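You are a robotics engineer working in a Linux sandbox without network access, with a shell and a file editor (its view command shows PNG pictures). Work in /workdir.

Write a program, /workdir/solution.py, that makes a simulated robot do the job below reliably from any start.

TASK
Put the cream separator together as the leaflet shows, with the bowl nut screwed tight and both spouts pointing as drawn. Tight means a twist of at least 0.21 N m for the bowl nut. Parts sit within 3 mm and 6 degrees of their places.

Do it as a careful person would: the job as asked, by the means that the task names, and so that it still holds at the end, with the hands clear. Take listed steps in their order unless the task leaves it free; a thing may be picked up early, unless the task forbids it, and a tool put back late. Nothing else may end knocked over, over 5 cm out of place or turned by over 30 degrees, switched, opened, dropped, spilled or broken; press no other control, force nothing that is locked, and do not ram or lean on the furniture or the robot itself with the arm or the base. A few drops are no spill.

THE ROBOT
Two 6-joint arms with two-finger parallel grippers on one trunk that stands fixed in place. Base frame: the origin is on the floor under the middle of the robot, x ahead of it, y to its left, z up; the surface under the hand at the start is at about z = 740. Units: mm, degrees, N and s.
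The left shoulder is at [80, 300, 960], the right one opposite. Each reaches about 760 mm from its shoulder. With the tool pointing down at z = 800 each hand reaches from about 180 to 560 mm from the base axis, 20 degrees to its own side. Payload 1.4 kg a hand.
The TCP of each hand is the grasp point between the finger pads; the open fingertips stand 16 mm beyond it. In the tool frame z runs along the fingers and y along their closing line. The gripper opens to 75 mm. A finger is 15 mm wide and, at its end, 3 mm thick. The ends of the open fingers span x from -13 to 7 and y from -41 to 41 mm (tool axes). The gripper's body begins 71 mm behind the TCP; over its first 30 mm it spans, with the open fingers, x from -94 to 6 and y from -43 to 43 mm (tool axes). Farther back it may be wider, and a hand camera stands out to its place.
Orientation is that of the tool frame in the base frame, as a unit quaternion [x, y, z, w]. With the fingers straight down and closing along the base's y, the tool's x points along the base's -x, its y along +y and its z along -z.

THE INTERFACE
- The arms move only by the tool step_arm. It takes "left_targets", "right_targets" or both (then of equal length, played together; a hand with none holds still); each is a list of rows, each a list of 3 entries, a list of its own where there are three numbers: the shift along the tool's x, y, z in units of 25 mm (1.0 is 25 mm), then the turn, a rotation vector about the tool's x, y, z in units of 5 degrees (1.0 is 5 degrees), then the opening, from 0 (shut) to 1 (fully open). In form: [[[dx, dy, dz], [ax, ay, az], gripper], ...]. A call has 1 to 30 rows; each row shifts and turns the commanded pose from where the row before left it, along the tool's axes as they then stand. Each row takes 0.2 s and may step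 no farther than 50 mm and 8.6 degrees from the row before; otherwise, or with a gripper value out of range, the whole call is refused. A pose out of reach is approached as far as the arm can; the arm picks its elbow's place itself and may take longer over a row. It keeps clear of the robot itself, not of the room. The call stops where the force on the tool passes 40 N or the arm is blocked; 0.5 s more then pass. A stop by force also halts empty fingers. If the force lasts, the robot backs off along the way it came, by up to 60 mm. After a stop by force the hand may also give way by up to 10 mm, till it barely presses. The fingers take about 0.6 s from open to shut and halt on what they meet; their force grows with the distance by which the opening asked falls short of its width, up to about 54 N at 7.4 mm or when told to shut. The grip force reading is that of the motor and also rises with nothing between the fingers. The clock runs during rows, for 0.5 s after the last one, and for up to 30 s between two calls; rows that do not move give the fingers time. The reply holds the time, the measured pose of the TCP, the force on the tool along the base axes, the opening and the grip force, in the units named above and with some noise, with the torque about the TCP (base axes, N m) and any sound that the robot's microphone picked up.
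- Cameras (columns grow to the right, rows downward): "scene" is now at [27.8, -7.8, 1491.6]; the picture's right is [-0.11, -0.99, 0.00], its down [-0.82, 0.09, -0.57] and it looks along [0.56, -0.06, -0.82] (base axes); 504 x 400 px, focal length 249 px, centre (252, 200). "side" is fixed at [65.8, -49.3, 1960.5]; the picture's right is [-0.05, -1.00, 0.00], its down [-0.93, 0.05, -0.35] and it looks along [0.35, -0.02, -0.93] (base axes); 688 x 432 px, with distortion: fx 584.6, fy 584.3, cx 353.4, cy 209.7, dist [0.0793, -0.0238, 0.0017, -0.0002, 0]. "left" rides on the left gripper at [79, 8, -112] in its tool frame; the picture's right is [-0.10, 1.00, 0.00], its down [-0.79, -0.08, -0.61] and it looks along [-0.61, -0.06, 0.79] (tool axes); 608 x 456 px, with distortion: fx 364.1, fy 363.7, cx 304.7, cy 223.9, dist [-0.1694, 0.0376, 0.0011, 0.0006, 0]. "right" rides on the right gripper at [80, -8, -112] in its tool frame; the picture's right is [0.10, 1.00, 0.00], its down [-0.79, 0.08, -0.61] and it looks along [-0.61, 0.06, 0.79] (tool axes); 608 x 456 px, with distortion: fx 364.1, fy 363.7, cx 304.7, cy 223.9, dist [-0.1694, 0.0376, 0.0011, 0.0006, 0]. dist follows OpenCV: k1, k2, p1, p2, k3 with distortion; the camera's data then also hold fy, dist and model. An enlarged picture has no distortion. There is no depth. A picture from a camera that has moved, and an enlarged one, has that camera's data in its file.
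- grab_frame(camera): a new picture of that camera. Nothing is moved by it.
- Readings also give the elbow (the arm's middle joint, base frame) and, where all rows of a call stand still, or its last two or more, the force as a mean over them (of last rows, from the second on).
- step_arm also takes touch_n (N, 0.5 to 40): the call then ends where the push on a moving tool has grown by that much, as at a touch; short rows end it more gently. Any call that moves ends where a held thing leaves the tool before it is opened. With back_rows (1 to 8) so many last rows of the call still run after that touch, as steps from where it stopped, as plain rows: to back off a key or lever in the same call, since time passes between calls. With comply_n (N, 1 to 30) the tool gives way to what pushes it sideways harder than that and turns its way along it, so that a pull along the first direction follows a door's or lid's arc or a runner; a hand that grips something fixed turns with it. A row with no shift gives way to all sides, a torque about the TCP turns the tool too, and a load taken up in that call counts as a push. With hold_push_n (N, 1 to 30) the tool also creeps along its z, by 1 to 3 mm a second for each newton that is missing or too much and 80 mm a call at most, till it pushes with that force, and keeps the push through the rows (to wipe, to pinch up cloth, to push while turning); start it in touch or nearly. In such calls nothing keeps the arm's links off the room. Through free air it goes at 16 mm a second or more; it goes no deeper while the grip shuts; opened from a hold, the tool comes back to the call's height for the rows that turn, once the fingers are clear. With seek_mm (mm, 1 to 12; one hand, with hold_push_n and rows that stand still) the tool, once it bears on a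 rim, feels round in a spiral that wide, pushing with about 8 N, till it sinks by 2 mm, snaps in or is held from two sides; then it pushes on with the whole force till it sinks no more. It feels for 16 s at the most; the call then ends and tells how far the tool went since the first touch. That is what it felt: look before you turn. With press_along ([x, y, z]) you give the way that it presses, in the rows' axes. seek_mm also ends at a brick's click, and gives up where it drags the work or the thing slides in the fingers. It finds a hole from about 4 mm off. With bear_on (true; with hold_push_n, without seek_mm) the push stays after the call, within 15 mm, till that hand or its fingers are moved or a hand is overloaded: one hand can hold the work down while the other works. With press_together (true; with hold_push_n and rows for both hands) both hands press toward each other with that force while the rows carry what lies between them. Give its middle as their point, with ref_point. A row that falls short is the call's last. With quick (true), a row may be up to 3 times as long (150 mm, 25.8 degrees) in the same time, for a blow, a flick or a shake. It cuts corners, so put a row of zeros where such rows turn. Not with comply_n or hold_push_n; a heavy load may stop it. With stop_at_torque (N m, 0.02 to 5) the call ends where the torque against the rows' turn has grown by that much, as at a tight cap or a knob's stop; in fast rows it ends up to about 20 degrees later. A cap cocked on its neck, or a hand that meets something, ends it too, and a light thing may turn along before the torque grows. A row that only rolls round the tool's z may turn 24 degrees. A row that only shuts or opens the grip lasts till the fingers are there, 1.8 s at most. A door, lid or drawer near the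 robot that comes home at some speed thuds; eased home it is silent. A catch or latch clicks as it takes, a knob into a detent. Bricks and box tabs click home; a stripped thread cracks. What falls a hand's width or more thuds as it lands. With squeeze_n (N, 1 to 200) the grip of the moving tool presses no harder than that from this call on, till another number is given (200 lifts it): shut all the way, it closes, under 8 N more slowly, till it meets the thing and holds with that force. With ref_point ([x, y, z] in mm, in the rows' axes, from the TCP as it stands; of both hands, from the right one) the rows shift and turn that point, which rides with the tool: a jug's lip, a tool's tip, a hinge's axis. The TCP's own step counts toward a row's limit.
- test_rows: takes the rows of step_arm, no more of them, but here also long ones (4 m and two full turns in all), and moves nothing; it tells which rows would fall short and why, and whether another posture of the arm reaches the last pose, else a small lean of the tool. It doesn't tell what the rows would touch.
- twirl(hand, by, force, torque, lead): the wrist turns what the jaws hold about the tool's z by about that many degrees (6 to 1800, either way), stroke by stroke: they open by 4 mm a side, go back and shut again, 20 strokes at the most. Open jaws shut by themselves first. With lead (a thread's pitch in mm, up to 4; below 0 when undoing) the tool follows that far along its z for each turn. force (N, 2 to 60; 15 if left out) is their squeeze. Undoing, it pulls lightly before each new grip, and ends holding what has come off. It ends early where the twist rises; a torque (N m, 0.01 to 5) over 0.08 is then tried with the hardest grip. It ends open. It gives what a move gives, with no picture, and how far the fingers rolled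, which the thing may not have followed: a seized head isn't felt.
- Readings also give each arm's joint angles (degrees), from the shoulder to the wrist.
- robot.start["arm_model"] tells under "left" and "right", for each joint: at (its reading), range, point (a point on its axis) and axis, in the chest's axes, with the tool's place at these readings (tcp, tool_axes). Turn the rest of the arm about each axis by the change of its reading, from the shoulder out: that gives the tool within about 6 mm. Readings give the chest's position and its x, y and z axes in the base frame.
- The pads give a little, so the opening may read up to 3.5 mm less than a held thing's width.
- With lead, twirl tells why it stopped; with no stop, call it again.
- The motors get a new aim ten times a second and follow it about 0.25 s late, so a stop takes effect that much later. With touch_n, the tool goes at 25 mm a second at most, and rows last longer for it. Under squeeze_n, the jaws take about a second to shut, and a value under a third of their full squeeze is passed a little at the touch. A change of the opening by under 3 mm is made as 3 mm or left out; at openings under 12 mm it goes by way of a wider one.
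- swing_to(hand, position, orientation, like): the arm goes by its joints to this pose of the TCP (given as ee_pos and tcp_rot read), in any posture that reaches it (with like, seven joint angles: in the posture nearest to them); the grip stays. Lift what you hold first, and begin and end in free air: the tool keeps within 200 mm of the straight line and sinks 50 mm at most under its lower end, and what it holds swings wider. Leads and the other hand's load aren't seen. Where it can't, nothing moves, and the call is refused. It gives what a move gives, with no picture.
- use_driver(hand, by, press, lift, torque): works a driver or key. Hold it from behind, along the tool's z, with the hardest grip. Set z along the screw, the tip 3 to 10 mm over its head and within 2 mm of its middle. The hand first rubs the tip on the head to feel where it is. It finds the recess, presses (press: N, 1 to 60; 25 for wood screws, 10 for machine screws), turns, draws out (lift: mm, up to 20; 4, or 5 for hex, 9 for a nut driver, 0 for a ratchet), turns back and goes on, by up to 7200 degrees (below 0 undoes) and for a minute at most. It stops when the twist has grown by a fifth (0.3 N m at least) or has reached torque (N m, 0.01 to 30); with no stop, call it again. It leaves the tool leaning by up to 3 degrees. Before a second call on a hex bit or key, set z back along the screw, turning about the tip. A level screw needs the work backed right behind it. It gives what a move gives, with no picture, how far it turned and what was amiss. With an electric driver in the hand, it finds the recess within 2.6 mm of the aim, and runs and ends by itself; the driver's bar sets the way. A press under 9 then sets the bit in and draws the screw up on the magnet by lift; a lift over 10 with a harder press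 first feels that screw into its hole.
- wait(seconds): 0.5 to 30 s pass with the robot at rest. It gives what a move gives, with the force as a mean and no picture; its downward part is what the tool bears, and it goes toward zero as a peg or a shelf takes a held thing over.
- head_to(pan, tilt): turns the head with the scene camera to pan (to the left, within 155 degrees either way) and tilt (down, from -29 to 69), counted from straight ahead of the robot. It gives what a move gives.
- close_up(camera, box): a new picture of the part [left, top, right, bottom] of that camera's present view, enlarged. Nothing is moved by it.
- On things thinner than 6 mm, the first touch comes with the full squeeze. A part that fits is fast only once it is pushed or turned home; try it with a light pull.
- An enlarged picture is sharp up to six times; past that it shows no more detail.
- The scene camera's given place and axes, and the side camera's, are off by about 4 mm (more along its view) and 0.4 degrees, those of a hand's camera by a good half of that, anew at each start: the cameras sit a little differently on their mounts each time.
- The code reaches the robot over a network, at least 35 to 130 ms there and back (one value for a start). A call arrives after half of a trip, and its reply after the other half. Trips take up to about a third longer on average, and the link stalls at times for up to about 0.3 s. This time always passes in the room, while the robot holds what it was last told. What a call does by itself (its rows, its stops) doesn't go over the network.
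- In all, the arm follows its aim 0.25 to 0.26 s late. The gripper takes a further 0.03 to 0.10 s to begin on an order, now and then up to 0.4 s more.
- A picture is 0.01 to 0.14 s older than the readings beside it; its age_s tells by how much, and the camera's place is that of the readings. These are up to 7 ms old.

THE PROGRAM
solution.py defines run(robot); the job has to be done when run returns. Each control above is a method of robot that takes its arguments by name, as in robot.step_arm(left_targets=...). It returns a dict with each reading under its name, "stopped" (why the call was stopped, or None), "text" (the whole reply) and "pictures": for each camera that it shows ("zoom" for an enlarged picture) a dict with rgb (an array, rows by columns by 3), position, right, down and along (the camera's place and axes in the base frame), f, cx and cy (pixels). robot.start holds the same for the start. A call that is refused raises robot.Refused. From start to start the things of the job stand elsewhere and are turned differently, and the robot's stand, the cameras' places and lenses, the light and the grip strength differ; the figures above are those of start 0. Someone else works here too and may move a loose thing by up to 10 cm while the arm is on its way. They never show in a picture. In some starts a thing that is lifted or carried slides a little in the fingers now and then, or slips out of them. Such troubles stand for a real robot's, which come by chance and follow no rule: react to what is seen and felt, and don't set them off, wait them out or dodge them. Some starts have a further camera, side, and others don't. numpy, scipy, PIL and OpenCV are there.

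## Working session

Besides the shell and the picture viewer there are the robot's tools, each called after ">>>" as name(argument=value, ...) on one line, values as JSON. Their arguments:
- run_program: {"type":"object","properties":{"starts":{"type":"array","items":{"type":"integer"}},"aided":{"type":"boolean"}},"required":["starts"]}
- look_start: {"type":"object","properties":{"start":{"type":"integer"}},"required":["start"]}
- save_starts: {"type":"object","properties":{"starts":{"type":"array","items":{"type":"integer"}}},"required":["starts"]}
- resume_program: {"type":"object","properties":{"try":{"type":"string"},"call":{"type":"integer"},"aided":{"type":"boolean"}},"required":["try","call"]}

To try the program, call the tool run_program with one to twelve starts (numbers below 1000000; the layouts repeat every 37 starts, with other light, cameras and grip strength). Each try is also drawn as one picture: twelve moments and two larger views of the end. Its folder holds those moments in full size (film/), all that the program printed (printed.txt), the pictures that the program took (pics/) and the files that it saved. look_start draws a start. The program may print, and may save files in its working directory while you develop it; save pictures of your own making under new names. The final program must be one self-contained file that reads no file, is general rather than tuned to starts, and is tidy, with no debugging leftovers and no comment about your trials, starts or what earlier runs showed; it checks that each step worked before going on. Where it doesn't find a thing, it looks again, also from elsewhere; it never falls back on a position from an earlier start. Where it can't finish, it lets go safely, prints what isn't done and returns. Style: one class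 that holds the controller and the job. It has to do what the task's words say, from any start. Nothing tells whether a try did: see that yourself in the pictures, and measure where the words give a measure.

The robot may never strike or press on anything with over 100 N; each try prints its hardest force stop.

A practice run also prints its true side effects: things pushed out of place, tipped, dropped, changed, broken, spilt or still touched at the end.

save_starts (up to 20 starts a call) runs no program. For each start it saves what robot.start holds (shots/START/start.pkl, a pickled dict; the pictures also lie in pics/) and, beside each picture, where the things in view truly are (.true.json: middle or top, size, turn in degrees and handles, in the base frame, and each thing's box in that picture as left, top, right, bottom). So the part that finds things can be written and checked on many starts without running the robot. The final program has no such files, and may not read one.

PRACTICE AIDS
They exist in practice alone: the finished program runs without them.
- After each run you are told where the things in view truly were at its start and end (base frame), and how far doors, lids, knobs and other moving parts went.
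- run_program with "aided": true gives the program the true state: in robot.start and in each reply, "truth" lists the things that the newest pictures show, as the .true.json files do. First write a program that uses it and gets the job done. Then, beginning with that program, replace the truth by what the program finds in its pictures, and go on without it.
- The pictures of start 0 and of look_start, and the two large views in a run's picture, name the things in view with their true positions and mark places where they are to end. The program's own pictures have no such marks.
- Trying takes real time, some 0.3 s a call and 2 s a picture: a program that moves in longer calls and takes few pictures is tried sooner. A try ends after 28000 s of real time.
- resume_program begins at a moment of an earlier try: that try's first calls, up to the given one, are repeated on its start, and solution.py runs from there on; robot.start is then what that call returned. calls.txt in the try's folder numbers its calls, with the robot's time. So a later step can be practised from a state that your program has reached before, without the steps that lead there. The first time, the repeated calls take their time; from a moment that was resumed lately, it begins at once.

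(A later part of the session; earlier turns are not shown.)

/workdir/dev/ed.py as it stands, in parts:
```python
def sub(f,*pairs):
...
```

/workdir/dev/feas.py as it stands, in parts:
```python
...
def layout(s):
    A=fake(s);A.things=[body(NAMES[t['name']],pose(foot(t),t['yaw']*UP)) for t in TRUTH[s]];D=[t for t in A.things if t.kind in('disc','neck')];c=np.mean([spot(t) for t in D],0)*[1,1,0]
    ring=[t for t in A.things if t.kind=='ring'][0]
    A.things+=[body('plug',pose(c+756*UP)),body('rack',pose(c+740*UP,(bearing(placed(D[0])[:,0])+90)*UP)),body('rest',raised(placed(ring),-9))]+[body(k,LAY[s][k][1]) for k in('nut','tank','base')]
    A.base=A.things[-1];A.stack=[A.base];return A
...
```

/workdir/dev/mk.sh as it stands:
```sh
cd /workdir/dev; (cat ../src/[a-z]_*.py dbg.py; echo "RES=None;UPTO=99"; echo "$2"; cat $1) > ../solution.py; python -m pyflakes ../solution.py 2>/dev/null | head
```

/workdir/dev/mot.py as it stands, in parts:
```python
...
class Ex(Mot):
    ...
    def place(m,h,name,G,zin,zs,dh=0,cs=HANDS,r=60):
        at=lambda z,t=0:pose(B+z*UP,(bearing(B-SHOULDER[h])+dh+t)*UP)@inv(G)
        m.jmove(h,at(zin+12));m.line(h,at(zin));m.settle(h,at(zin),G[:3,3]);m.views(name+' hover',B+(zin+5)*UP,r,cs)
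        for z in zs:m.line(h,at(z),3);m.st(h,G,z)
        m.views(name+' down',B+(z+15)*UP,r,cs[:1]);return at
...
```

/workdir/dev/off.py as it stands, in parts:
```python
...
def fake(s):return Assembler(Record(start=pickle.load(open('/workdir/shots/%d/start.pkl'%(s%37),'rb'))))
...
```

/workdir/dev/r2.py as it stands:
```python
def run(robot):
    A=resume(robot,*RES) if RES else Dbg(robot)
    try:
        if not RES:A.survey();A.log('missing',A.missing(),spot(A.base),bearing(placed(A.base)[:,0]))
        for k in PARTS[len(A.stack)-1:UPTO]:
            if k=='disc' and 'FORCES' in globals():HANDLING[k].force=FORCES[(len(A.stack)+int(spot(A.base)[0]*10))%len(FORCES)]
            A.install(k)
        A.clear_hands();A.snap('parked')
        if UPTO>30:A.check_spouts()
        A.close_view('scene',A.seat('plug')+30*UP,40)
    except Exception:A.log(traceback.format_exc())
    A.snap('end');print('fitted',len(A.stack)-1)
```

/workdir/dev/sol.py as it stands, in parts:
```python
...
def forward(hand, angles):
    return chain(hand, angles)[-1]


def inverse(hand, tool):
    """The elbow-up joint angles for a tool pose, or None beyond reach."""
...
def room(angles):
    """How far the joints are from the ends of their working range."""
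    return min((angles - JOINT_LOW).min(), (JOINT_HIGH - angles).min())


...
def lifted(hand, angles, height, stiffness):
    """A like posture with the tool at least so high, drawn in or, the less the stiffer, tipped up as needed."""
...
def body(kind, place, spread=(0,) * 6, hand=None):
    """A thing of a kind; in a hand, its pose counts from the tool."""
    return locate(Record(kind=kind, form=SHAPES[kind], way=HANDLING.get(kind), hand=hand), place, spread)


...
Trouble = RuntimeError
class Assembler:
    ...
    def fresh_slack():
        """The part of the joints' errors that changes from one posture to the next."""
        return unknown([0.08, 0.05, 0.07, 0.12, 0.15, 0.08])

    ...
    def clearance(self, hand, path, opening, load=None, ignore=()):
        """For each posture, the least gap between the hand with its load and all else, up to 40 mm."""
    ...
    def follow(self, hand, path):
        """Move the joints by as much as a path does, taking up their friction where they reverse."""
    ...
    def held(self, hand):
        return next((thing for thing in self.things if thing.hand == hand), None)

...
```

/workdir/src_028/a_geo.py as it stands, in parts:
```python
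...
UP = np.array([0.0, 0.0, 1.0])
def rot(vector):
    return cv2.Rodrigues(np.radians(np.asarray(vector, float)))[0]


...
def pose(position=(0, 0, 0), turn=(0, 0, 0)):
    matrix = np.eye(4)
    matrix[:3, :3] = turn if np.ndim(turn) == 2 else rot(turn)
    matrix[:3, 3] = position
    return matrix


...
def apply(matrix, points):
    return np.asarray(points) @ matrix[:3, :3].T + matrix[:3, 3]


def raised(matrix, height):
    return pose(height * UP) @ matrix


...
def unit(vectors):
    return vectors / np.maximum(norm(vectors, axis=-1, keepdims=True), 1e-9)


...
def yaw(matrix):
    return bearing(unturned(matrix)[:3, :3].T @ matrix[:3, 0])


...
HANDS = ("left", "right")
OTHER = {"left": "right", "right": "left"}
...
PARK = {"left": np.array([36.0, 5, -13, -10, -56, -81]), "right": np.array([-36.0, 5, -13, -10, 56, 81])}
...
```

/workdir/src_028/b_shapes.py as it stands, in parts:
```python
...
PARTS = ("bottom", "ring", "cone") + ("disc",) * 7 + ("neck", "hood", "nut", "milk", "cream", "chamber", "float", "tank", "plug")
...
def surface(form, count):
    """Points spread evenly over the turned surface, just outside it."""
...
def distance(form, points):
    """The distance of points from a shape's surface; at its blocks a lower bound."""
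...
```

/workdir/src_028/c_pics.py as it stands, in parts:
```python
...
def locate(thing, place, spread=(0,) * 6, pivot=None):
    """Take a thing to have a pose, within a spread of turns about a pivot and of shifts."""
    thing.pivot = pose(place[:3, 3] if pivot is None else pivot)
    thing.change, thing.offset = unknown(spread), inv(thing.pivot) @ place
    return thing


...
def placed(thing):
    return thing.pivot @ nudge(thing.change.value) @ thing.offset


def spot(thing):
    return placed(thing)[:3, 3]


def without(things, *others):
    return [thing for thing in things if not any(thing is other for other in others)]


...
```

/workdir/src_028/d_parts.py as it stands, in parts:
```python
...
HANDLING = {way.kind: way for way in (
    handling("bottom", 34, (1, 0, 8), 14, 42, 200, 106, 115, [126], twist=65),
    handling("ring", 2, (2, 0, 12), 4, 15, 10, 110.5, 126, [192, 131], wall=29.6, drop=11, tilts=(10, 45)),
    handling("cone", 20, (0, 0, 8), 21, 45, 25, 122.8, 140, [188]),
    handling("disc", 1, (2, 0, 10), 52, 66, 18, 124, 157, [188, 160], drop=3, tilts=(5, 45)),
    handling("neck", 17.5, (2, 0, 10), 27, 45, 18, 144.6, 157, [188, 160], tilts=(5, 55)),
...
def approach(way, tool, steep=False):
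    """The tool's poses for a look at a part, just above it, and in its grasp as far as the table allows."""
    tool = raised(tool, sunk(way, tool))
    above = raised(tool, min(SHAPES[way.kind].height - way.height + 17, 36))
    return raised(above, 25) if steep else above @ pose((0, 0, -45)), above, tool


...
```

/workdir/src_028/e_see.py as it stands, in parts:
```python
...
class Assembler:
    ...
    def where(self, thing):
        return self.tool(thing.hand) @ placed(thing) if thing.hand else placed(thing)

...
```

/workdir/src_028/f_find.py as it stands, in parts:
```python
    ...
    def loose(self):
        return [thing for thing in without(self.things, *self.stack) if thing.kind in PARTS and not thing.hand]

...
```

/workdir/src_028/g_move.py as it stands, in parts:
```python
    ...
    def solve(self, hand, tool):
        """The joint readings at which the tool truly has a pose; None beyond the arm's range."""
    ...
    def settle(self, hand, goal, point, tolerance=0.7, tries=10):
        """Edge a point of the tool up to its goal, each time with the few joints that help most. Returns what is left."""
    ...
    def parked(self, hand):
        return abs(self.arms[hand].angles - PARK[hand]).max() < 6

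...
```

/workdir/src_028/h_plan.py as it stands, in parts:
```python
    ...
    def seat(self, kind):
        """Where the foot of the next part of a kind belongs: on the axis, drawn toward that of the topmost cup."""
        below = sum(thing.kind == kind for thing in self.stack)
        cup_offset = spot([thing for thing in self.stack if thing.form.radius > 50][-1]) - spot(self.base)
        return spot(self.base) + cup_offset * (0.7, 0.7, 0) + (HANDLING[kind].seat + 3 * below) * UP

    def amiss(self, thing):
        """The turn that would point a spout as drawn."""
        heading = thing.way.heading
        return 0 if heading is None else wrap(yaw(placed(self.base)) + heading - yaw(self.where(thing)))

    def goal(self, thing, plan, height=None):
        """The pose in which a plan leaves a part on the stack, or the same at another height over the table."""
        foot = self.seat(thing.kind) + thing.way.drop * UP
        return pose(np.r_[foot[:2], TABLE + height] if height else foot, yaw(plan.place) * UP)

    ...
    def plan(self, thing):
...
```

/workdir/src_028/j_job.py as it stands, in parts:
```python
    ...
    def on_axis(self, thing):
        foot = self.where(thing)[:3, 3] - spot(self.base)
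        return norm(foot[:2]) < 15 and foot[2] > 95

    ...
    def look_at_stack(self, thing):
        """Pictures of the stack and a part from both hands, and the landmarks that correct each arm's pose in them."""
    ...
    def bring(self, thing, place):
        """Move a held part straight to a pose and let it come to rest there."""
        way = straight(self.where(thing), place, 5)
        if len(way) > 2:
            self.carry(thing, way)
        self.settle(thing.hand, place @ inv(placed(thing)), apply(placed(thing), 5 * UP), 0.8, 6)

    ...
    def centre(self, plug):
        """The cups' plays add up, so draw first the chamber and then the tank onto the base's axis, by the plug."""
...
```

```bash
cd /workdir/dev; cat feas.py; cat build.sh; cat ed.py; cat ../src/d_parts.py; cat ../src/f_find.py
```

```text
from off import *
import sys
LAY=pickle.load(open('lay.pkl','rb'))
def layout(s):
    A=fake(s);A.things=[body(NAMES[t['name']],pose(foot(t),t['yaw']*UP)) for t in TRUTH[s]];D=[t for t in A.things if t.kind in('disc','neck')];c=np.mean([spot(t) for t in D],0)*[1,1,0]
    ring=[t for t in A.things if t.kind=='ring'][0]
    A.things+=[body('plug',pose(c+756*UP)),body('rack',pose(c+740*UP,(bearing(placed(D[0])[:,0])+90)*UP)),body('rest',raised(placed(ring),-9))]+[body(k,LAY[s][k][1]) for k in('nut','tank','base')]
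    A.base=A.things[-1];A.stack=[A.base];return A
if __name__=='__main__':
  for s in eval(sys.argv[1]):
    A=layout(s);o=[];t0=time.time()
    for kind in PARTS:
        t=max((t for t in A.loose() if t.kind==kind),key=lambda t:spot(t)[0])
        for k in range(3):
            try:p=A.plan(t)
            except Trouble:o.append(kind.upper()+'!');locate(t,pose(A.seat(kind)));break
            if p.cost>9 or k or p.cramped or not p.fitting:o.append('%s %s%d %.0f%s%s'%(kind,p.hand[0],p.tilt,p.cost,' cr'*p.cramped,' relay'*(not p.fitting)))
            locate(t,raised(p.place,-HANDLING[kind].drop*p.fitting));h=HANDLING[kind].heading
            if p.fitting and abs(A.amiss(t))<2:break
        A.stack.append(t)
    print(s,'%.0fs'%(time.time()-t0),', '.join(o),flush=True)
cat /workdir/src/[a-z]_*.py /workdir/dev/dbg.py > /workdir/dev/sol.py
def sub(f,*pairs):
    f='/workdir/src/'+f+'.py';s=open(f).read()
    for a,b in zip(pairs[::2],pairs[1::2]):
        if isinstance(a,tuple):
            i=s.index(a[0]);j=s.index(a[1],i+1) if a[1] else len(s);s=s[:i]+b+s[j:]
        else:
            assert s.count(a)==1,(s.count(a),a);s=s.replace(a,b)
    open(f,'w').write(s)


# ------------------------------------------------------------------ handling


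def handling(kind, height, point, width, opening, force, seat, caught, stops,
             wall=0.0, drop=0.0, tilts=(15, 70), twist=0, play=0.0, heading=None):
    """How a part is taken and fitted.

    It is gripped at a height over its foot, with a point of the tool, across its axis or on
    a wall at that radius. Its foot pauses at the stops, stays on the stack once it is caught,
    and is let go a drop above its seat; these heights count from the table. Fitting may take
    a twist and leaves some play. A heading counts from the base's.
    """
    return Record(**locals())


HANDLING = {way.kind: way for way in (
    handling("bottom", 34, (1, 0, 8), 14, 42, 200, 106, 115, [126], twist=65),
    handling("ring", 2, (2, 0, 12), 4, 15, 10, 110.5, 126, [192, 131], wall=29.6, drop=11, tilts=(10, 45)),
    handling("cone", 20, (0, 0, 8), 21, 45, 25, 122.8, 140, [188]),
    handling("disc", 1, (2, 0, 10), 52, 66, 18, 124, 157, [188, 160], drop=3, tilts=(5, 45)),
    handling("neck", 17.5, (2, 0, 10), 27, 45, 18, 144.6, 157, [188, 160], tilts=(5, 55)),
    handling("hood", 53.5, (2, 0, 9), 35, 55, 30, 114.8, 128, [190, 138]),
    handling("nut", 7.5, (3, 0, 11), 32, 48, 14, 185, 186.2, [194, 192], tilts=(5, 45), twist=70),
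    handling("milk", 53.5, (0, 0, 10), 4, 17, 200, 105, 110, [192, 119], wall=54.3, play=0.7, heading=90),
    handling("cream", 27, (0, 0, 8), 4, 18, 200, 157, 162, [192, 171], wall=54.3, play=0.9, heading=-90),
    handling("chamber", 33, (-1, 0, 7), 4, 20, 200, 184, 189, [198], wall=54.3, play=1.1),
    handling("float", 20.5, (2, 0, 10), 14, 34, 20, 193.8, 200, [232, 210], tilts=(5, 55), play=1.5),
    handling("tank", 71, (-3, 0, 3), 4, 22, 200, 220, 225, [260, 234], wall=86.5, play=1.5),
    handling("plug", 81, (1, 0, 8), 18, 38, 25, 229.6, 244.5, [260, 255], drop=10.5, play=1.5),
)}
# Where a part that lies upside down is gripped across its whole width.
RIMS = {"cone": 1, "neck": 1, "hood": 12, "float": 5}
PITCH = 2.0
NUT_TRAVEL = 11.3
TIGHT = 0.38
# Shifting a part in a figure of eight, unlike in a circle, leaves the one below it unturned.
WIGGLE = [rot(angle * UP)[:, 0] for angle in (60, 0, -60, 120, 180, 240)]


def sunk(way, tool):
    """How far the fingertips, the fingers' roots or the camera would reach into the table."""
    corners = np.r_[box((-4.5, 6.5), (-way.width / 2, way.width / 2), [15]), box([-97], (-43, 43), [-50]), [(99, 0, -99)]]
    return max(0, TABLE - apply(tool, corners)[:, 2].min())


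def grasp(way, place, heading, tilt, side=0):
    """The tool's pose for gripping a part; heading and tilt count as if the part stood upright."""
    return unturned(place) @ slanted(way.height * UP, heading, tilt) @ pose((0, side * way.wall, 0) - np.array(way.point))


def approach(way, tool, steep=False):
    """The tool's poses for a look at a part, just above it, and in its grasp as far as the table allows."""
    tool = raised(tool, sunk(way, tool))
    above = raised(tool, min(SHAPES[way.kind].height - way.height + 17, 36))
    return raised(above, 25) if steep else above @ pose((0, 0, -45)), above, tool


def delivery(way, tool, foot, fitting):
    """The tool's poses for bringing a part to a foot, working it there and drawing back."""
    twisted = [swung(tool, foot, -way.twist)] if fitting and way.twist else []
    return [raised(tool, TABLE + way.stops[0] + 10 - foot[2] if fitting else 40), *twisted, *approach(way, tool)]

    # -------------------------------------------------------------- finding

    def sightings(self, view, kind, cells, reach=60):
        """Upright things of a kind within a reach of the given spots, as (likeness, thing), the best first."""
        step = 2.5 + SHAPES[kind].radius / 40
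        shifts = grid(steps(reach, step), steps(reach, step), [0])
        scores = np.concatenate([self.likeness(view, body(kind, pose(cell)), shifts, step) for cell in cells])
        spots = np.concatenate([cell + shifts for cell in cells])
        for other in self.things:
            if other.kind in PARTS + ("base",) and not other.hand:
                scores[norm((spots - spot(other))[:, :2], axis=1) < other.form.radius + SHAPES[kind].radius - 8] = 0
        found = []
        while len(found) < PARTS.count(kind) + 3 and scores.max() > 0.06:
            thing = body(kind, pose(spots[scores.argmax()]), (0, 0, 8 * (kind in POINTED), 15, 15, 0))
            scores[norm(spots - spot(thing), axis=1) < 12] = 0
            if kind in POINTED:
                self.find_heading(view, thing)
            self.fit([view], [thing], [thing.change], 4)
            found.append((self.likeness(view, thing)[0], thing))
        return sorted(found, key=lambda entry: -entry[0])

    def find_heading(self, view, thing):
        places = [pose(spot(thing), angle * UP) for angle in steps(POINTED[thing.kind], 2)]
        self.believe(thing, max(places, key=lambda place: self.likeness(view, body(thing.kind, place), step=3)[0]))

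    def cells(self, kind):
        """Spots that cover the table around the base, at the height where a kind of part is kept."""
        return apply(placed(self.base), grid(range(-180, 301, 120), range(-480, 481, 120), [PERCH.get(kind, 0)]))

    def missing(self):
        return [kind for kind in SEARCH_ORDER if sum(thing.kind == kind for thing in self.things) < PARTS.count(kind)]

    def find_parts(self, view):
        for kind in self.missing():
            for score, thing in self.sightings(view, kind, self.cells(kind)):
                if score > 0.27 and kind in self.missing() and all(norm(spot(other) - spot(thing)) > 20 for other in self.loose()):
                    self.things.append(thing)

    def loose(self):
        return [thing for thing in without(self.things, *self.stack) if thing.kind in PARTS and not thing.hand]

    def find_holders(self, view):
        """The rack under the discs and the rest under the ring."""
        spots = {kind: np.array([spot(thing) * (1, 1, 0) + TABLE * UP for thing in self.loose() if thing.kind == kind])
                 for kind in ("plug", "disc", "ring")}
        if len(spots["plug"]) and len(spots["disc"]):
            racks = [pose(spots["plug"][0], angle * UP) for angle in steps(90, 0.5)]
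            rack = min(racks, key=lambda rack: norm(apply(rack, PEGS) - spots["disc"][:, None], axis=2).min(1).clip(0, 10).sum())
            self.things.append(body("rack", rack))
        for centre in spots["ring"]:
            rest = body("rest", pose(centre), (0, 0, 8, 2, 2, 0))
            self.find_heading(view, rest)
            self.things.append(rest)

    def survey(self):
        """Find the base and the parts, and calibrate the cameras and arms on them."""
        for hand in HANDS:
            self.park(hand)
        for pan in (0, 15, -15):
            self.robot.head_to(pan=pan, tilt=58)
            view = self.table_view()
            found = self.sightings(view, "base", grid(range(300, 700, 120), range(-360, 361, 120), [TABLE]))
            if found and found[0][0] > 0.2:
                break
        else:
            raise Trouble("the base is not to be seen")
        self.base = found[0][1]
        self.things, self.stack = [self.base], [self.base]
        self.first_view = view
        self.find_parts(view)
        self.calibrate(view)
        locate(self.base, placed(self.base))
        self.find_holders(view)

    # -------------------------------------------------------------- calibrating

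    def lookouts(self, hand, targets, count):
        """Postures, as unlike as can be, from which the hand's camera sees the targets; the first sees the first one."""
        options = []
        for target, turn, roll, tilt, distance in product(targets, (0, -50, 50), (0, -35, 35), (20, 35, 5), (190, 140)):
            tool = slanted(target, bearing(target - SHOULDER[hand]) + turn, tilt) @ pose(turn=roll * UP)
            tool = tool @ pose((0.4 * distance - 35, 0, -distance))
            angles = self.solve(hand, tool)
            if angles is not None and room(angles) > 2 and angles[2] < 55 and tool[2, 3] > TABLE + 150:
                options.append(angles)
        options = np.array([angles for angles in options if self.clearance(hand, [angles], SPAN) >= 40])
        chosen = list(options[:1])
        while 0 < len(chosen) < count:
            chosen.append(options[norm((options[:, None] - chosen) / (2, 1, 1, 1, 1, 2), axis=2).min(1).argmax()])
        return chosen[:1] + sorted(chosen[1:], key=lambda angles: -abs(angles[0] - PARK[hand][0]))

    def register(self, view, groups, free, reach, earlier=()):
        """Bring a view roughly into line by seeking each group of things up to a reach from where it should appear."""
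        camera, step = self.camera_frame(view)[0], min(3, reach / 9)
        shifts = grid(steps(reach, step), steps(reach, step), [0]) @ camera[:3, :3].T
        view.marks = []
        for group in groups:
            group = [thing for thing in group if reach > 40 or self.edges_of(view, camera, thing, 40)]
            scores = sum((self.likeness(view, thing, shifts, 1.3 * step) for thing in group), np.zeros(len(shifts)))
            if scores.max() > 0.1:
                view.marks += self.match(view, group, step, shifts[scores.argmax()])
        for width in np.geomspace(reach, 0.7 * step, 8):
            self.refine([view, *earlier], free, width)

    def calibrate(self, table_view):
        """Fit the errors of the joints and the cameras, together with the places of the things."""
        views, free = [table_view], [self.scene_error] + [thing.change for thing in self.things]
        self.fit(views, self.things, free, 2)
        for hand, arm in self.arms.items():
            own, errors = [], [arm.zero, arm.sag, arm.root, arm.mount]
            for angles in self.lookouts(hand, [spot(thing) + thing.form.height / 2 * UP for thing in self.things], 11) + [PARK[hand]]:
                self.travel(hand, angles)
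                view = self.wide_view(hand)
                errors.append(arm.slack)
                if not own:
                    self.register(view, [[self.base]], errors[:1], 100)
                self.register(view, [[thing] for thing in self.things], errors, 36, own)
                self.fit([view], self.things + arm.grip[:2], errors, 4, own)
                own.append(view)
            views, free = views + own, free + errors
        for reach in (3, 1.5):
            self.fit(views, self.things + [part for arm in self.arms.values() for part in arm.grip[:2]], free, reach)
```

```bash
cd /workdir/dev; cat > trav.py <<'E'
from feas import *
def go(A,h,goal,tag,o,dump):
    arm=A.arms[h]
    if goal is None:o.append(tag+' NONE');return
    dump.append((tag,h,goal,arm.angles,arm.opening,[(t.kind,placed(t),t.hand) for t in A.things]))
    arm.angles=np.array(goal)
def gen(s,rng=None):
    A=layout(s);o=[];dump=[]
    for h in HANDS:A.arms[h].angles=PARK[h].copy()
    for kind in PARTS:
        t=max((t for t in A.loose() if t.kind==kind),key=lambda t:spot(t)[0])
        if rng is not None and kind in('cream','chamber','float','tank'):
            for k in range(200):
                c=spot(A.base)+np.r_[rng.uniform(-90,90),rng.choice([-1,1,1])*rng.uniform(100,150+t.form.radius),0]
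                P=pose(c,yaw(placed(t))*UP);sk=apply(P,np.vstack([surface(t.form,200),*t.form.blocks]))
                if all(distance(x.form,apply(inv(placed(x)),sk)).min()>8 for x in without(A.things,t)):locate(t,P);break
        elif rng is not None and kind!='plug':
            locate(t,pose(A.seat(kind),(HANDLING[kind].heading or 0)*UP));A.stack.append(t);continue
        for k in range(3):
            try:p=A.plan(t)
            except Trouble:o.append(kind.upper()+'!');locate(t,pose(A.seat(kind),(HANDLING[kind].heading or 0)*UP));break
            h=p.hand;arm=A.arms[h];w=t.way
            if not A.parked(OTHER[h]):A.arms[OTHER[h]].opening=75;go(A,OTHER[h],PARK[OTHER[h]],kind+':park',o,dump)
            ap=approach(w,placed(t)@p.tool,p.cramped);arm.opening=w.opening
            go(A,h,A.solve(h,ap[0]),kind+':reach',o,dump)
            hold=inv(ap[2])@placed(t);ax=A.on_axis(t);locate(t,hold).hand=h
            a=A.solve(h,raised(ap[2],28));arm.opening=w.width
            if a is not None and not ax:
                arm.angles=a
                go(A,h,A.solve(h,(A.goal(t,p,w.stops[0]+10) if p.fitting else raised(p.place,40))@inv(hold)),kind+':carry',o,dump)
            a=A.solve(h,approach(w,p.place@inv(hold))[0]);arm.angles=a;arm.opening=w.opening
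            locate(t,raised(p.place,-HANDLING[kind].drop*p.fitting)).hand=None
            if p.fitting and abs(A.amiss(t))<2:break
        A.stack.append(t)
    print(s,o,flush=True);return dump
if __name__=='__main__':
    D={}
    for s in eval(sys.argv[1]):
        D[s]=gen(s)
        for k in(1,2):D[s+100*k]=gen(s,np.random.default_rng(s+100*k))
    pickle.dump(D,open(sys.argv[2],'wb'))
E
sh build.sh; time (NB=1 python trav.py 'range(0,37,2)' tr0.pkl | grep -v '\[\]' & NB=1 python trav.py 'range(1,37,2)' tr1.pkl | grep -v '\[\]'; wait)
```

```text
Still running in the background as job /tmp/bash_jobs.1000/3a5a59718ae3 (pid 2669).
```

```bash
cd /workdir/dev; python - <<'E'
from ed import sub
sub('g_move',('    def travel(','        arm.slack = self.fresh_slack()'),'''    def route(self, hand, goal):
        """A path to a posture that rises clear of everything, stepping aside at either end where something is overhead."""
        arm = self.arms[hand]

        def path(rise, *sidesteps):
            ends = [shifted(hand, end, shift) for end, shift in zip((arm.angles, goal), sidesteps)]
            return paced(hand, [arm.angles, ends[0], *(lifted(hand, end, *rise) for end in ends), ends[1], goal])

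        @cache
        def cost(choice):
            gaps = self.clearance(hand, path(*choice), max(arm.opening, self.reply[hand + "_opening"]), self.held(hand))
            return len(gaps) + ((40 - gaps) ** 3).sum() / 300 + ((15 - gaps).clip(0) ** 2).sum() + SIDE * norm(choice[1:], axis=1).sum()

        rises = list(product((0, *range(880, 1200, 50)), (9, 0.5)))
        sidesteps = list(product((0, -35, 35), (0, -35, 35), [0]))
        choice = (rises[0], sidesteps[0], sidesteps[0])
        for index, variants in ((0, rises), (1, sidesteps), (2, sidesteps), (0, rises)):
            choice = min(((*choice[:index], variant, *choice[index + 1:]) for variant in variants), key=cost)
        return path(*choice)

    def travel(self, hand, goal):
        if goal is None:
            raise Trouble("a pose is out of reach")
        arm = self.arms[hand]
        self.follow(hand, self.route(hand, goal))
''')
sub('a_geo','def paced(','''def shifted(hand, angles, shift):
    """A like posture with the tool shifted, if there is one."""
    other = inverse(hand, pose(shift) @ forward(hand, angles))
    return angles if other is None or room(other) < min(room(angles), 0) else other


def paced(''','from itertools import product','from functools import cache\nfrom itertools import product','SPAN = 75.0','SPAN = 75.0\nSIDE = 2')
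E
cat > trav2.py <<'E'
from feas import *
import sol
D={**pickle.load(open('tr0.pkl','rb')),**pickle.load(open('tr1.pkl','rb'))}
A=fake(0);sol.SIDE=float(sys.argv[1]);R=[];t0=time.time()
for s in sorted(D):
    for tag,h,goal,ang,op,th in D[s]:
        if tag.split(':')[0]=='disc' and s%6:continue
        A.things=[body(k,p,hand=hd) for k,p,hd in th];arm=A.arms[h];arm.angles=ang;arm.opening=op;A.reply[h+'_opening']=op
        p=A.route(h,goal);d=np.vstack([np.linspace(a,b,4,endpoint=False) for a,b in zip(p,p[1:])])
        g=A.clearance(h,d,op,A.held(h));P=np.array([forward(h,a)[:3,3] for a in p])
        side=lambda v:abs(v[2])<0.25*norm(v)
        R.append((s,tag,g.min(),g[0],g[-1],side(P[1]-P[0]) and P[0,2]<880,side(P[-3]-P[-1]) and P[-1,2]<880))
print(len(R),'%.2f s each'%((time.time()-t0)/len(R)),'sidesteps',sum(r[5] or r[6] for r in R if r[0]<100),'of',sum(r[0]<100 for r in R))
print('; '.join('%d %s %.0f (%.0f %.0f)%s'%(r[:5]+('S'*bool(r[5] or r[6]),)) for r in R if r[2]<min(7,r[3]-1,r[4]-1)))
E
```

```text
(no output)
```

```bash
cd /workdir/dev; cat /tmp/bash_jobs.1000/3a5a59718ae3/std*; sh build.sh; (NB=1 timeout 560 python trav2.py 1000 > /tmp/a1 2>&1 & NB=1 timeout 560 python trav2.py 2 > /tmp/a2 2>&1; wait); cut -c1-2500 /tmp/a1 /tmp/a2
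```

```text
real	12m19.595s
user	22m59.393s
sys	0m0.219s
```

```bash
cd /workdir/dev; sed -i "s/for s in sorted(D):/for s in eval(sys.argv[2]):/; s/if tag.split(':')\[0\]=='disc' and s%6:continue/if tag.split(':')[0] not in sys.argv[3] and sys.argv[3]!='all':continue/" trav2.py; export OMP_NUM_THREADS=1 OPENBLAS_NUM_THREADS=1; (NB=1 timeout 560 python trav2.py 1000 '[34]+list(range(100,112))' all > /tmp/a1 2>&1 & NB=1 timeout 560 python trav2.py 2 '[34]+list(range(100,112))' all > /tmp/a2 2>&1; wait); cut -c1-2500 /tmp/a1 /tmp/a2
```

```text
174 0.56 s each sidesteps 0 of 43
34 float:carry -3 (6 31); 102 float:carry -3 (8 31); 102 tank:carry -1 (25 40); 103 cream:carry -1 (12 23); 104 chamber:carry 5 (11 18); 104 tank:carry 2 (26 40); 105 cream:carry -1 (18 23); 105 tank:carry -1 (16 40); 106 cream:carry -0 (7 23); 106 chamber:carry 6 (23 18); 106 float:carry 6 (11 31); 106 tank:carry 2 (28 40); 107 float:reach 6 (40 9); 107 float:carry 6 (8 31); 108 chamber:carry -1 (18 18); 109 chamber:carry -1 (34 18); 110 chamber:carry 4 (32 18); 110 float:carry -2 (14 31); 110 tank:carry 5 (28 40)
174 0.59 s each sidesteps 1 of 43
105 tank:carry 6 (16 40)S; 107 float:carry 6 (8 31)
```

```bash
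cd /workdir/dev; python - <<'E'
from ed import sub
sub('g_move','surface(load.form, 120)','surface(load.form, int(5 * load.form.radius))')
E
sh build.sh; export OMP_NUM_THREADS=1 OPENBLAS_NUM_THREADS=1; (NB=1 timeout 560 python trav2.py 2 'range(37)' 'cream chamber float tank plug' > /tmp/a1 2>&1 & NB=1 timeout 560 python trav2.py 2 'range(100,137)' all > /tmp/a2 2>&1; wait); cut -c1-2500 /tmp/a1 /tmp/a2
```

```text
453 0.66 s each sidesteps 12 of 453
29 cream:carry 7 (21 23)S
431 0.70 s each sidesteps 0 of 0
105 tank:carry 3 (15 40)S; 107 float:carry 6 (8 31); 129 cream:carry 7 (21 23)S; 129 tank:carry 0 (14 40)S; 130 cream:carry 5 (23 23)S
```

```bash
cd /workdir/dev; python - <<'E'
from ed import sub
sub('g_move',('        rises = list(','            choice = min('),'''        choice = (RISES[0], SIDESTEPS[0], SIDESTEPS[0])
        for index, variants in ((0, RISES), (1, SIDESTEPS), (2, SIDESTEPS), (0, RISES)):
''','SIDE * norm','2 * norm')
sub('a_geo','\nSIDE = 2','''
RISES = list(product((0, *range(880, 1200, 50)), (9, 0.5)))
SIDESTEPS = [(0, 0, 0)] + [tuple(length * rot((angle + length) * UP)[0]) for length in (45, 75) for angle in range(0, 360, 60)]''')
sub('j_job','''            self.bring(thing, pose(np.r_[spot(self.base)[:2], self.where(thing)[2, 3]], yaw(plan.place) * UP))
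''','''            middle = spot(self.stack[-1] if thing.kind == "float" else self.base)
            self.bring(thing, pose(np.r_[middle[:2], self.where(thing)[2, 3]], yaw(plan.place) * UP))
''',('    def centre(','            if norm(shift) < 1.1'),'''    def centre(self, plug):
        """The cups' plays add up, so draw first the chamber with its float and then the tank onto the base's axis, by the plug."""
        chamber, swimmer, tank = self.stack[-3:]
        for count in range(7):
            self.look_at_stack(plug)
            low, high = (np.array([spot(chamber) + swimmer.sway / 2, spot(tank)]) - spot(self.base)) * (1, 1, 0)
            drag = count < 5 and norm(low) > 1.2 + 0.1 * count
            shift = -high - drag * tank.way.play * unit(low) - swimmer.sway * (drag / 2, drag / 2, 0)
''','''            locate(thing, pose(self.seat(thing.kind), yaw''','''            thing.sway = spot(thing) - spot(self.stack[-1])
            locate(thing, pose(self.seat(thing.kind), yaw''')
E
grep -n "def body" -B22 -A22 ../src/c_pics.py | sed -n 1,60p; sh build.sh; export OMP_NUM_THREADS=1; NB=1 python trav2.py 2 '[34,105,129,130,29,229,205]' 'cream chamber float tank'
```

```text
10-    "brass": ((-0.45, 0.12, 0.7), (1.0, 0.27, 0.55)),
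11-    "green": ((-0.55, -0.48, -0.17), (0.8, 0.33, 0.33)),
12-    "blue": ((-0.7, -0.42, -0.78), (1.1, 0.33, 0.45)),
13-    "white": ((0.15, -0.11, -0.29), (0.75, 0.13, 0.22)),
14-    "steel": ((0.0, -0.13, -0.32), (1.0, 0.16, 0.29)),
15-    "black": ((-1.5, 0.0, -0.05), (0.95, 0.3, 0.5)),
16-}
17-EDGE_BIAS = 0.2
18-
19-
20-def unknown(spread):
21-    """Quantities to be estimated, with their prior spread about zero."""
22-    return Record(value=np.zeros(len(spread)), spread=np.maximum(spread, 1e-3))
23-
24-
25-def locate(thing, place, spread=(0,) * 6, pivot=None):
26-    """Take a thing to have a pose, within a spread of turns about a pivot and of shifts."""
27-    thing.pivot = pose(place[:3, 3] if pivot is None else pivot)
28-    thing.change, thing.offset = unknown(spread), inv(thing.pivot) @ place
29-    return thing
30-
31-
32:def body(kind, place, spread=(0,) * 6, hand=None):
33-    """A thing of a kind; in a hand, its pose counts from the tool."""
34-    return locate(Record(kind=kind, form=SHAPES[kind], way=HANDLING.get(kind), hand=hand), place, spread)
35-
36-
37-def placed(thing):
38-    return thing.pivot @ nudge(thing.change.value) @ thing.offset
39-
40-
41-def spot(thing):
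42-    return placed(thing)[:3, 3]
43-
44-
45-def without(things, *others):
46-    return [thing for thing in things if not any(thing is other for other in others)]
47-
48-
49-def grid(*ranges):
50-    return np.stack(np.meshgrid(*ranges, indexing="ij"), -1).reshape(-1, len(ranges)).astype(float)
51-
52-
53-def steps(reach, step):
54-    return np.arange(-int(reach / step), int(reach / step) + 1) * step
63 0.88 s each sidesteps 2 of 18
130 cream:carry 7 (23 23)S
```

```bash
cd /workdir/dev; python - <<'E'
from ed import sub
sub('j_job',('        chamber, swimmer','            self.settle(plug.hand'),'''        chamber, floater, tank = self.stack[-3:]
        middle = spot(self.base) - 0.4 * floater.sway
        for count in range(7):
            self.look_at_stack(plug)
            lag, shift = (middle - [spot(chamber), spot(tank)]) * (1, 1, 0)
            if count < 5 and norm(lag) > 1.1 + 0.1 * count:
                shift += tank.way.play * unit(lag)
            elif norm(shift) < 1.2:
                return
''')
E
sh mk.sh r2.py
```

```text
(no output)
```

>>> run_program(starts=[33,34,37,38,39,40], aided=true)

```text
start 33: the program ran to its end; ended at 1533 s after 1129 calls; force stops 0; side effects: none; picture: runs/029_start33/film.png
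truly, at the start (base frame, mm): bowl bottom middle [492.0, -229.0, 780.0], turned -95.0 degrees; rubber ring middle [494.0, -349.0, 751.0], turned -79.0 degrees; distributor cone middle [574.0, -379.0, 759.0], turned 5.0 degrees; cone disc middle [307.0, -251.0, 768.0], turned -88.0 degrees; cone disc middle [309.0, -333.0, 768.0], turned -88.0 degrees; cone disc middle [312.0, -415.0, 768.0], turned -88.0 degrees; cone disc middle [314.0, -497.0, 768.0], turned -88.0 degrees; cone disc middle [389.0, -249.0, 768.0], turned -88.0 degrees; cone disc middle [391.0, -331.0, 768.0], turned -88.0 degrees; cone disc middle [396.0, -495.0, 768.0], turned -88.0 degrees; necked disc middle [393.0, -413.0, 773.0], turned -88.0 degrees; bowl hood middle [614.0, -279.0, 769.0], turned -120.0 degrees; milk spout middle [676.0, 124.0, 769.0], turned 76.0 degrees; cream spout middle [351.0, 338.0, 757.0], turned -76.0 degrees; float chamber middle [360.0, 97.0, 761.0], turned -18.0 degrees; float middle [318.0, -155.0, 753.0], turned 16.0 degrees
truly, at the end (base frame, mm): bowl bottom middle [500.0, -70.0, 886.0], turned -96.0 degrees; rubber ring middle [500.0, -69.0, 853.0], turned -16.0 degrees; distributor cone middle [500.0, -70.0, 882.0], turned 32.0 degrees; cone disc middle [501.0, -70.0, 887.0], turned -96.0 degrees; cone disc middle [500.0, -70.0, 884.0], turned -31.0 degrees; cone disc middle [500.0, -70.0, 881.0], turned -85.0 degrees; cone disc middle [500.0, -70.0, 878.0], turned -26.0 degrees; cone disc middle [501.0, -70.0, 875.0], turned -80.0 degrees; cone disc middle [501.0, -70.0, 872.0], turned -98.0 degrees; cone disc middle [501.0, -70.0, 869.0], turned -34.0 degrees; necked disc middle [501.0, -70.0, 895.0], turned -50.0 degrees; bowl hood middle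 [500.0, -70.0, 884.0], turned 107.0 degrees; milk spout middle [500.0, -37.0, 874.0], turned 89.0 degrees; cream spout middle [499.0, -104.0, 914.0], turned -90.0 degrees; float chamber middle [500.0, -71.0, 945.0], turned -37.0 degrees; float middle [500.0, -72.0, 947.0], turned -2.0 degrees
fitted 19

start 34: the program ran to its end; ended at 1428 s after 1040 calls; force stops 0; side effects: none; picture: runs/029_start34/film.png
truly, at the start (base frame, mm): bowl bottom middle [551.0, -392.0, 780.0], turned 53.0 degrees; rubber ring middle [514.0, -242.0, 751.0], turned -62.0 degrees; distributor cone middle [399.0, -508.0, 759.0], turned 77.0 degrees; cone disc middle [327.0, -137.0, 768.0], turned -90.0 degrees; cone disc middle [327.0, -219.0, 768.0], turned -90.0 degrees; cone disc middle [327.0, -301.0, 768.0], turned -90.0 degrees; cone disc middle [327.0, -383.0, 768.0], turned -90.0 degrees; cone disc middle [409.0, -137.0, 768.0], turned -90.0 degrees; cone disc middle [409.0, -219.0, 768.0], turned -90.0 degrees; cone disc middle [409.0, -383.0, 768.0], turned -90.0 degrees; necked disc middle [409.0, -301.0, 773.0], turned -90.0 degrees; bowl hood middle [552.0, -110.0, 769.0], turned 22.0 degrees; milk spout middle [648.0, 198.0, 769.0], turned 179.0 degrees; cream spout middle [343.0, 431.0, 757.0], turned 174.0 degrees; float chamber middle [343.0, 251.0, 761.0], turned 40.0 degrees; float middle [479.0, 178.0, 753.0], turned -158.0 degrees
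truly, at the end (base frame, mm): bowl bottom middle [500.0, 30.0, 886.0], turned 83.0 degrees; rubber ring middle [501.0, 30.0, 853.0], turned -4.0 degrees; distributor cone middle [501.0, 30.0, 882.0], turned 140.0 degrees; cone disc middle [501.0, 29.0, 887.0], turned -68.0 degrees; cone disc middle [501.0, 30.0, 881.0], turned -60.0 degrees; cone disc middle [500.0, 30.0, 884.0], turned -128.0 degrees; cone disc middle [501.0, 29.0, 878.0], turned -99.0 degrees; cone disc middle [501.0, 30.0, 875.0], turned -83.0 degrees; cone disc middle [501.0, 30.0, 872.0], turned -41.0 degrees; cone disc middle [501.0, 30.0, 869.0], turned -40.0 degrees; necked disc middle [501.0, 29.0, 895.0], turned -102.0 degrees; bowl hood middle [501.0, 30.0, 884.0], turned -49.0 degrees; milk spout middle [501.0, 62.0, 874.0], turned 89.0 degrees; cream spout middle [502.0, -4.0, 914.0], turned -90.0 degrees; float chamber middle [502.0, 29.0, 945.0], turned 46.0 degrees; float middle [502.0, 30.0, 947.0], turned -129.0 degrees
fitted 19

start 37: the program ran to its end; ended at 2168 s after 1652 calls; force stops 0; side effects: sep tank is still touched; picture: runs/029_start37/film.png
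truly, at the start (base frame, mm): bowl bottom middle [608.0, -280.0, 780.0], turned 97.0 degrees; rubber ring middle [480.0, -379.0, 751.0], turned -68.0 degrees; distributor cone middle [558.0, -528.0, 759.0], turned 40.0 degrees; cone disc middle [301.0, -315.0, 768.0], turned -92.0 degrees; cone disc middle [298.0, -397.0, 768.0], turned -92.0 degrees; cone disc middle [295.0, -479.0, 768.0], turned -92.0 degrees; cone disc middle [292.0, -561.0, 768.0], turned -92.0 degrees; cone disc middle [383.0, -318.0, 768.0], turned -92.0 degrees; cone disc middle [380.0, -400.0, 768.0], turned -92.0 degrees; cone disc middle [374.0, -564.0, 768.0], turned -92.0 degrees; necked disc middle [377.0, -482.0, 773.0], turned -92.0 degrees; bowl hood middle [604.0, -399.0, 769.0], turned -117.0 degrees; milk spout middle [571.0, 56.0, 769.0], turned -14.0 degrees; cream spout middle [348.0, 353.0, 757.0], turned -100.0 degrees; float chamber middle [393.0, 67.0, 761.0], turned -179.0 degrees; float middle [293.0, -104.0, 753.0], turned -144.0 degrees
truly, at the end (base frame, mm): bowl bottom middle [450.0, -120.0, 886.0], turned 146.0 degrees; rubber ring middle [449.0, -119.0, 853.0], turned 10.0 degrees; distributor cone middle [449.0, -120.0, 882.0], turned 86.0 degrees; cone disc middle [450.0, -120.0, 878.0], turned -105.0 degrees; cone disc middle [450.0, -120.0, 881.0], turned -35.0 degrees; cone disc middle [449.0, -120.0, 884.0], turned -92.0 degrees; cone disc middle [450.0, -121.0, 887.0], turned -34.0 degrees; cone disc middle [449.0, -119.0, 869.0], turned -65.0 degrees; cone disc middle [450.0, -120.0, 872.0], turned -74.0 degrees; cone disc middle [449.0, -120.0, 875.0], turned -34.0 degrees; necked disc middle [450.0, -120.0, 895.0], turned -54.0 degrees; bowl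 hood middle [449.0, -120.0, 884.0], turned -78.0 degrees; milk spout middle [451.0, -88.0, 874.0], turned 87.0 degrees; cream spout middle [471.0, -146.0, 916.0], turned -57.0 degrees; float chamber middle [461.0, -112.0, 949.0], turned -119.0 degrees; float middle [460.0, -114.0, 950.0], turned -95.0 degrees
fitted 17

start 38: the program ran to its end; ended at 1470 s after 1103 calls; force stops 0; side effects: none; picture: runs/029_start38/film.png
truly, at the start (base frame, mm): bowl bottom middle [500.0, -180.0, 780.0], turned -82.0 degrees; rubber ring middle [552.0, -318.0, 751.0], turned -103.0 degrees; distributor cone middle [652.0, -285.0, 759.0], turned 166.0 degrees; cone disc middle [330.0, -217.0, 768.0], turned -90.0 degrees; cone disc middle [330.0, -299.0, 768.0], turned -90.0 degrees; cone disc middle [330.0, -381.0, 768.0], turned -90.0 degrees; cone disc middle [329.0, -463.0, 768.0], turned -90.0 degrees; cone disc middle [412.0, -218.0, 768.0], turned -90.0 degrees; cone disc middle [412.0, -300.0, 768.0], turned -90.0 degrees; cone disc middle [411.0, -464.0, 768.0], turned -90.0 degrees; necked disc middle [412.0, -382.0, 773.0], turned -90.0 degrees; bowl hood middle [704.0, -66.0, 769.0], turned -152.0 degrees; milk spout middle [666.0, 166.0, 769.0], turned -36.0 degrees; cream spout middle [357.0, 379.0, 757.0], turned -86.0 degrees; float chamber middle [340.0, 194.0, 761.0], turned -113.0 degrees; float middle [486.0, 190.0, 753.0], turned -26.0 degrees
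truly, at the end (base frame, mm): bowl bottom middle [500.0, -20.0, 886.0], turned -96.0 degrees; rubber ring middle [501.0, -20.0, 853.0], turned -137.0 degrees; distributor cone middle [500.0, -19.0, 882.0], turned -174.0 degrees; cone disc middle [500.0, -19.0, 878.0], turned -112.0 degrees; cone disc middle [499.0, -20.0, 881.0], turned -32.0 degrees; cone disc middle [500.0, -20.0, 884.0], turned -92.0 degrees; cone disc middle [500.0, -20.0, 887.0], turned -40.0 degrees; cone disc middle [500.0, -19.0, 869.0], turned -83.0 degrees; cone disc middle [500.0, -20.0, 872.0], turned -102.0 degrees; cone disc middle [500.0, -19.0, 875.0], turned -52.0 degrees; necked disc middle [500.0, -19.0, 895.0], turned -111.0 degrees; bowl hood middle [499.0, -20.0, 884.0], turned 74.0 degrees; milk spout middle [501.0, 12.0, 874.0], turned 89.0 degrees; cream spout middle [499.0, -54.0, 914.0], turned -90.0 degrees; float chamber middle [498.0, -21.0, 945.0], turned -134.0 degrees; float middle [499.0, -21.0, 947.0], turned -57.0 degrees
fitted 19

start 39: the program ran to its end; ended at 729 s after 227 calls; force stops 0; side effects: none; picture: runs/029_start39/film.png
truly, at the start (base frame, mm): bowl bottom middle [542.0, -292.0, 780.0], turned -131.0 degrees; rubber ring middle [539.0, -139.0, 751.0], turned -121.0 degrees; distributor cone middle [407.0, -466.0, 759.0], turned 53.0 degrees; cone disc middle [310.0, -68.0, 768.0], turned -91.0 degrees; cone disc middle [309.0, -150.0, 768.0], turned -91.0 degrees; cone disc middle [308.0, -232.0, 768.0], turned -91.0 degrees; cone disc middle [307.0, -314.0, 768.0], turned -91.0 degrees; cone disc middle [392.0, -69.0, 768.0], turned -91.0 degrees; cone disc middle [391.0, -151.0, 768.0], turned -91.0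 degrees; cone disc middle [389.0, -315.0, 768.0], turned -91.0 degrees; necked disc middle [390.0, -233.0, 773.0], turned -91.0 degrees; bowl hood middle [728.0, 6.0, 769.0], turned -11.0 degrees; milk spout middle [748.0, 192.0, 769.0], turned -15.0 degrees; cream spout middle [345.0, 435.0, 757.0], turned -77.0 degrees; float chamber middle [442.0, 214.0, 762.0], turned 85.0 degrees; float middle [620.0, -29.0, 753.0], turned 47.0 degrees
truly, at the end (base frame, mm): bowl bottom middle [500.0, 80.0, 886.0], turned -92.0 degrees; rubber ring middle [501.0, 79.0, 853.0], turned -127.0 degrees; distributor cone middle [407.0, -466.0, 759.0], turned 53.0 degrees; cone disc middle [310.0, -68.0, 768.0], turned -91.0 degrees; cone disc middle [309.0, -150.0, 768.0], turned -91.0 degrees; cone disc middle [308.0, -232.0, 768.0], turned -91.0 degrees; cone disc middle [307.0, -314.0, 768.0], turned -91.0 degrees; cone disc middle [392.0, -69.0, 768.0], turned -91.0 degrees; cone disc middle [391.0, -151.0, 768.0], turned -91.0 degrees; cone disc middle [389.0, -315.0, 768.0], turned -91.0 degrees; necked disc middle [390.0, -233.0, 773.0], turned -91.0 degrees; bowl hood middle [728.0, 6.0, 769.0], turned -11.0 degrees; milk spout middle [748.0, 192.0, 769.0], turned -15.0 degrees; cream spout middle [345.0, 435.0, 757.0], turned -77.0 degrees; float chamber middle [442.0, 214.0, 762.0], turned 85.0 degrees; float middle [620.0, -29.0, 753.0], turned 47.0 degrees
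fitted 2

start 40: the program ran to its end; ended at 1402 s after 1041 calls; force stops 0; side effects: none; picture: runs/029_start40/film.png
truly, at the start (base frame, mm): bowl bottom middle [646.0, -151.0, 780.0], turned -159.0 degrees; rubber ring middle [501.0, -327.0, 751.0], turned -57.0 degrees; distributor cone middle [585.0, -440.0, 759.0], turned -64.0 degrees; cone disc middle [303.0, -276.0, 768.0], turned -89.0 degrees; cone disc middle [305.0, -358.0, 768.0], turned -89.0 degrees; cone disc middle [307.0, -440.0, 768.0], turned -89.0 degrees; cone disc middle [310.0, -522.0, 768.0], turned -89.0 degrees; cone disc middle [385.0, -274.0, 768.0], turned -89.0 degrees; cone disc middle [387.0, -356.0, 768.0], turned -89.0 degrees; cone disc middle [391.0, -520.0, 768.0], turned -89.0 degrees; necked disc middle [389.0, -438.0, 773.0], turned -89.0 degrees; bowl hood middle [610.0, -287.0, 769.0], turned 143.0 degrees; milk spout middle [564.0, 72.0, 769.0], turned 161.0 degrees; cream spout middle [315.0, 352.0, 757.0], turned 70.0 degrees; float chamber middle [348.0, 65.0, 761.0], turned -95.0 degrees; float middle [344.0, -46.0, 753.0], turned -100.0 degrees
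truly, at the end (base frame, mm): bowl bottom middle [500.0, -120.0, 886.0], turned -157.0 degrees; rubber ring middle [499.0, -119.0, 853.0], turned -4.0 degrees; distributor cone middle [500.0, -120.0, 882.0], turned -36.0 degrees; cone disc middle [501.0, -120.0, 887.0], turned -55.0 degrees; cone disc middle [501.0, -121.0, 884.0], turned -51.0 degrees; cone disc middle [501.0, -120.0, 881.0], turned -112.0 degrees; cone disc middle [501.0, -120.0, 878.0], turned -42.0 degrees; cone disc middle [500.0, -120.0, 875.0], turned -80.0 degrees; cone disc middle [500.0, -120.0, 872.0], turned -110.0 degrees; cone disc middle [501.0, -120.0, 869.0], turned -42.0 degrees; necked disc middle [500.0, -120.0, 895.0], turned -64.0 degrees; bowl hood middle [500.0, -121.0, 884.0], turned 150.0 degrees; milk spout middle [501.0, -88.0, 874.0], turned 89.0 degrees; cream spout middle [501.0, -155.0, 914.0], turned -90.0 degrees; float chamber middle [501.0, -122.0, 945.0], turned -125.0 degrees; float middle [501.0, -123.0, 947.0], turned -121.0 degrees
fitted 19
```

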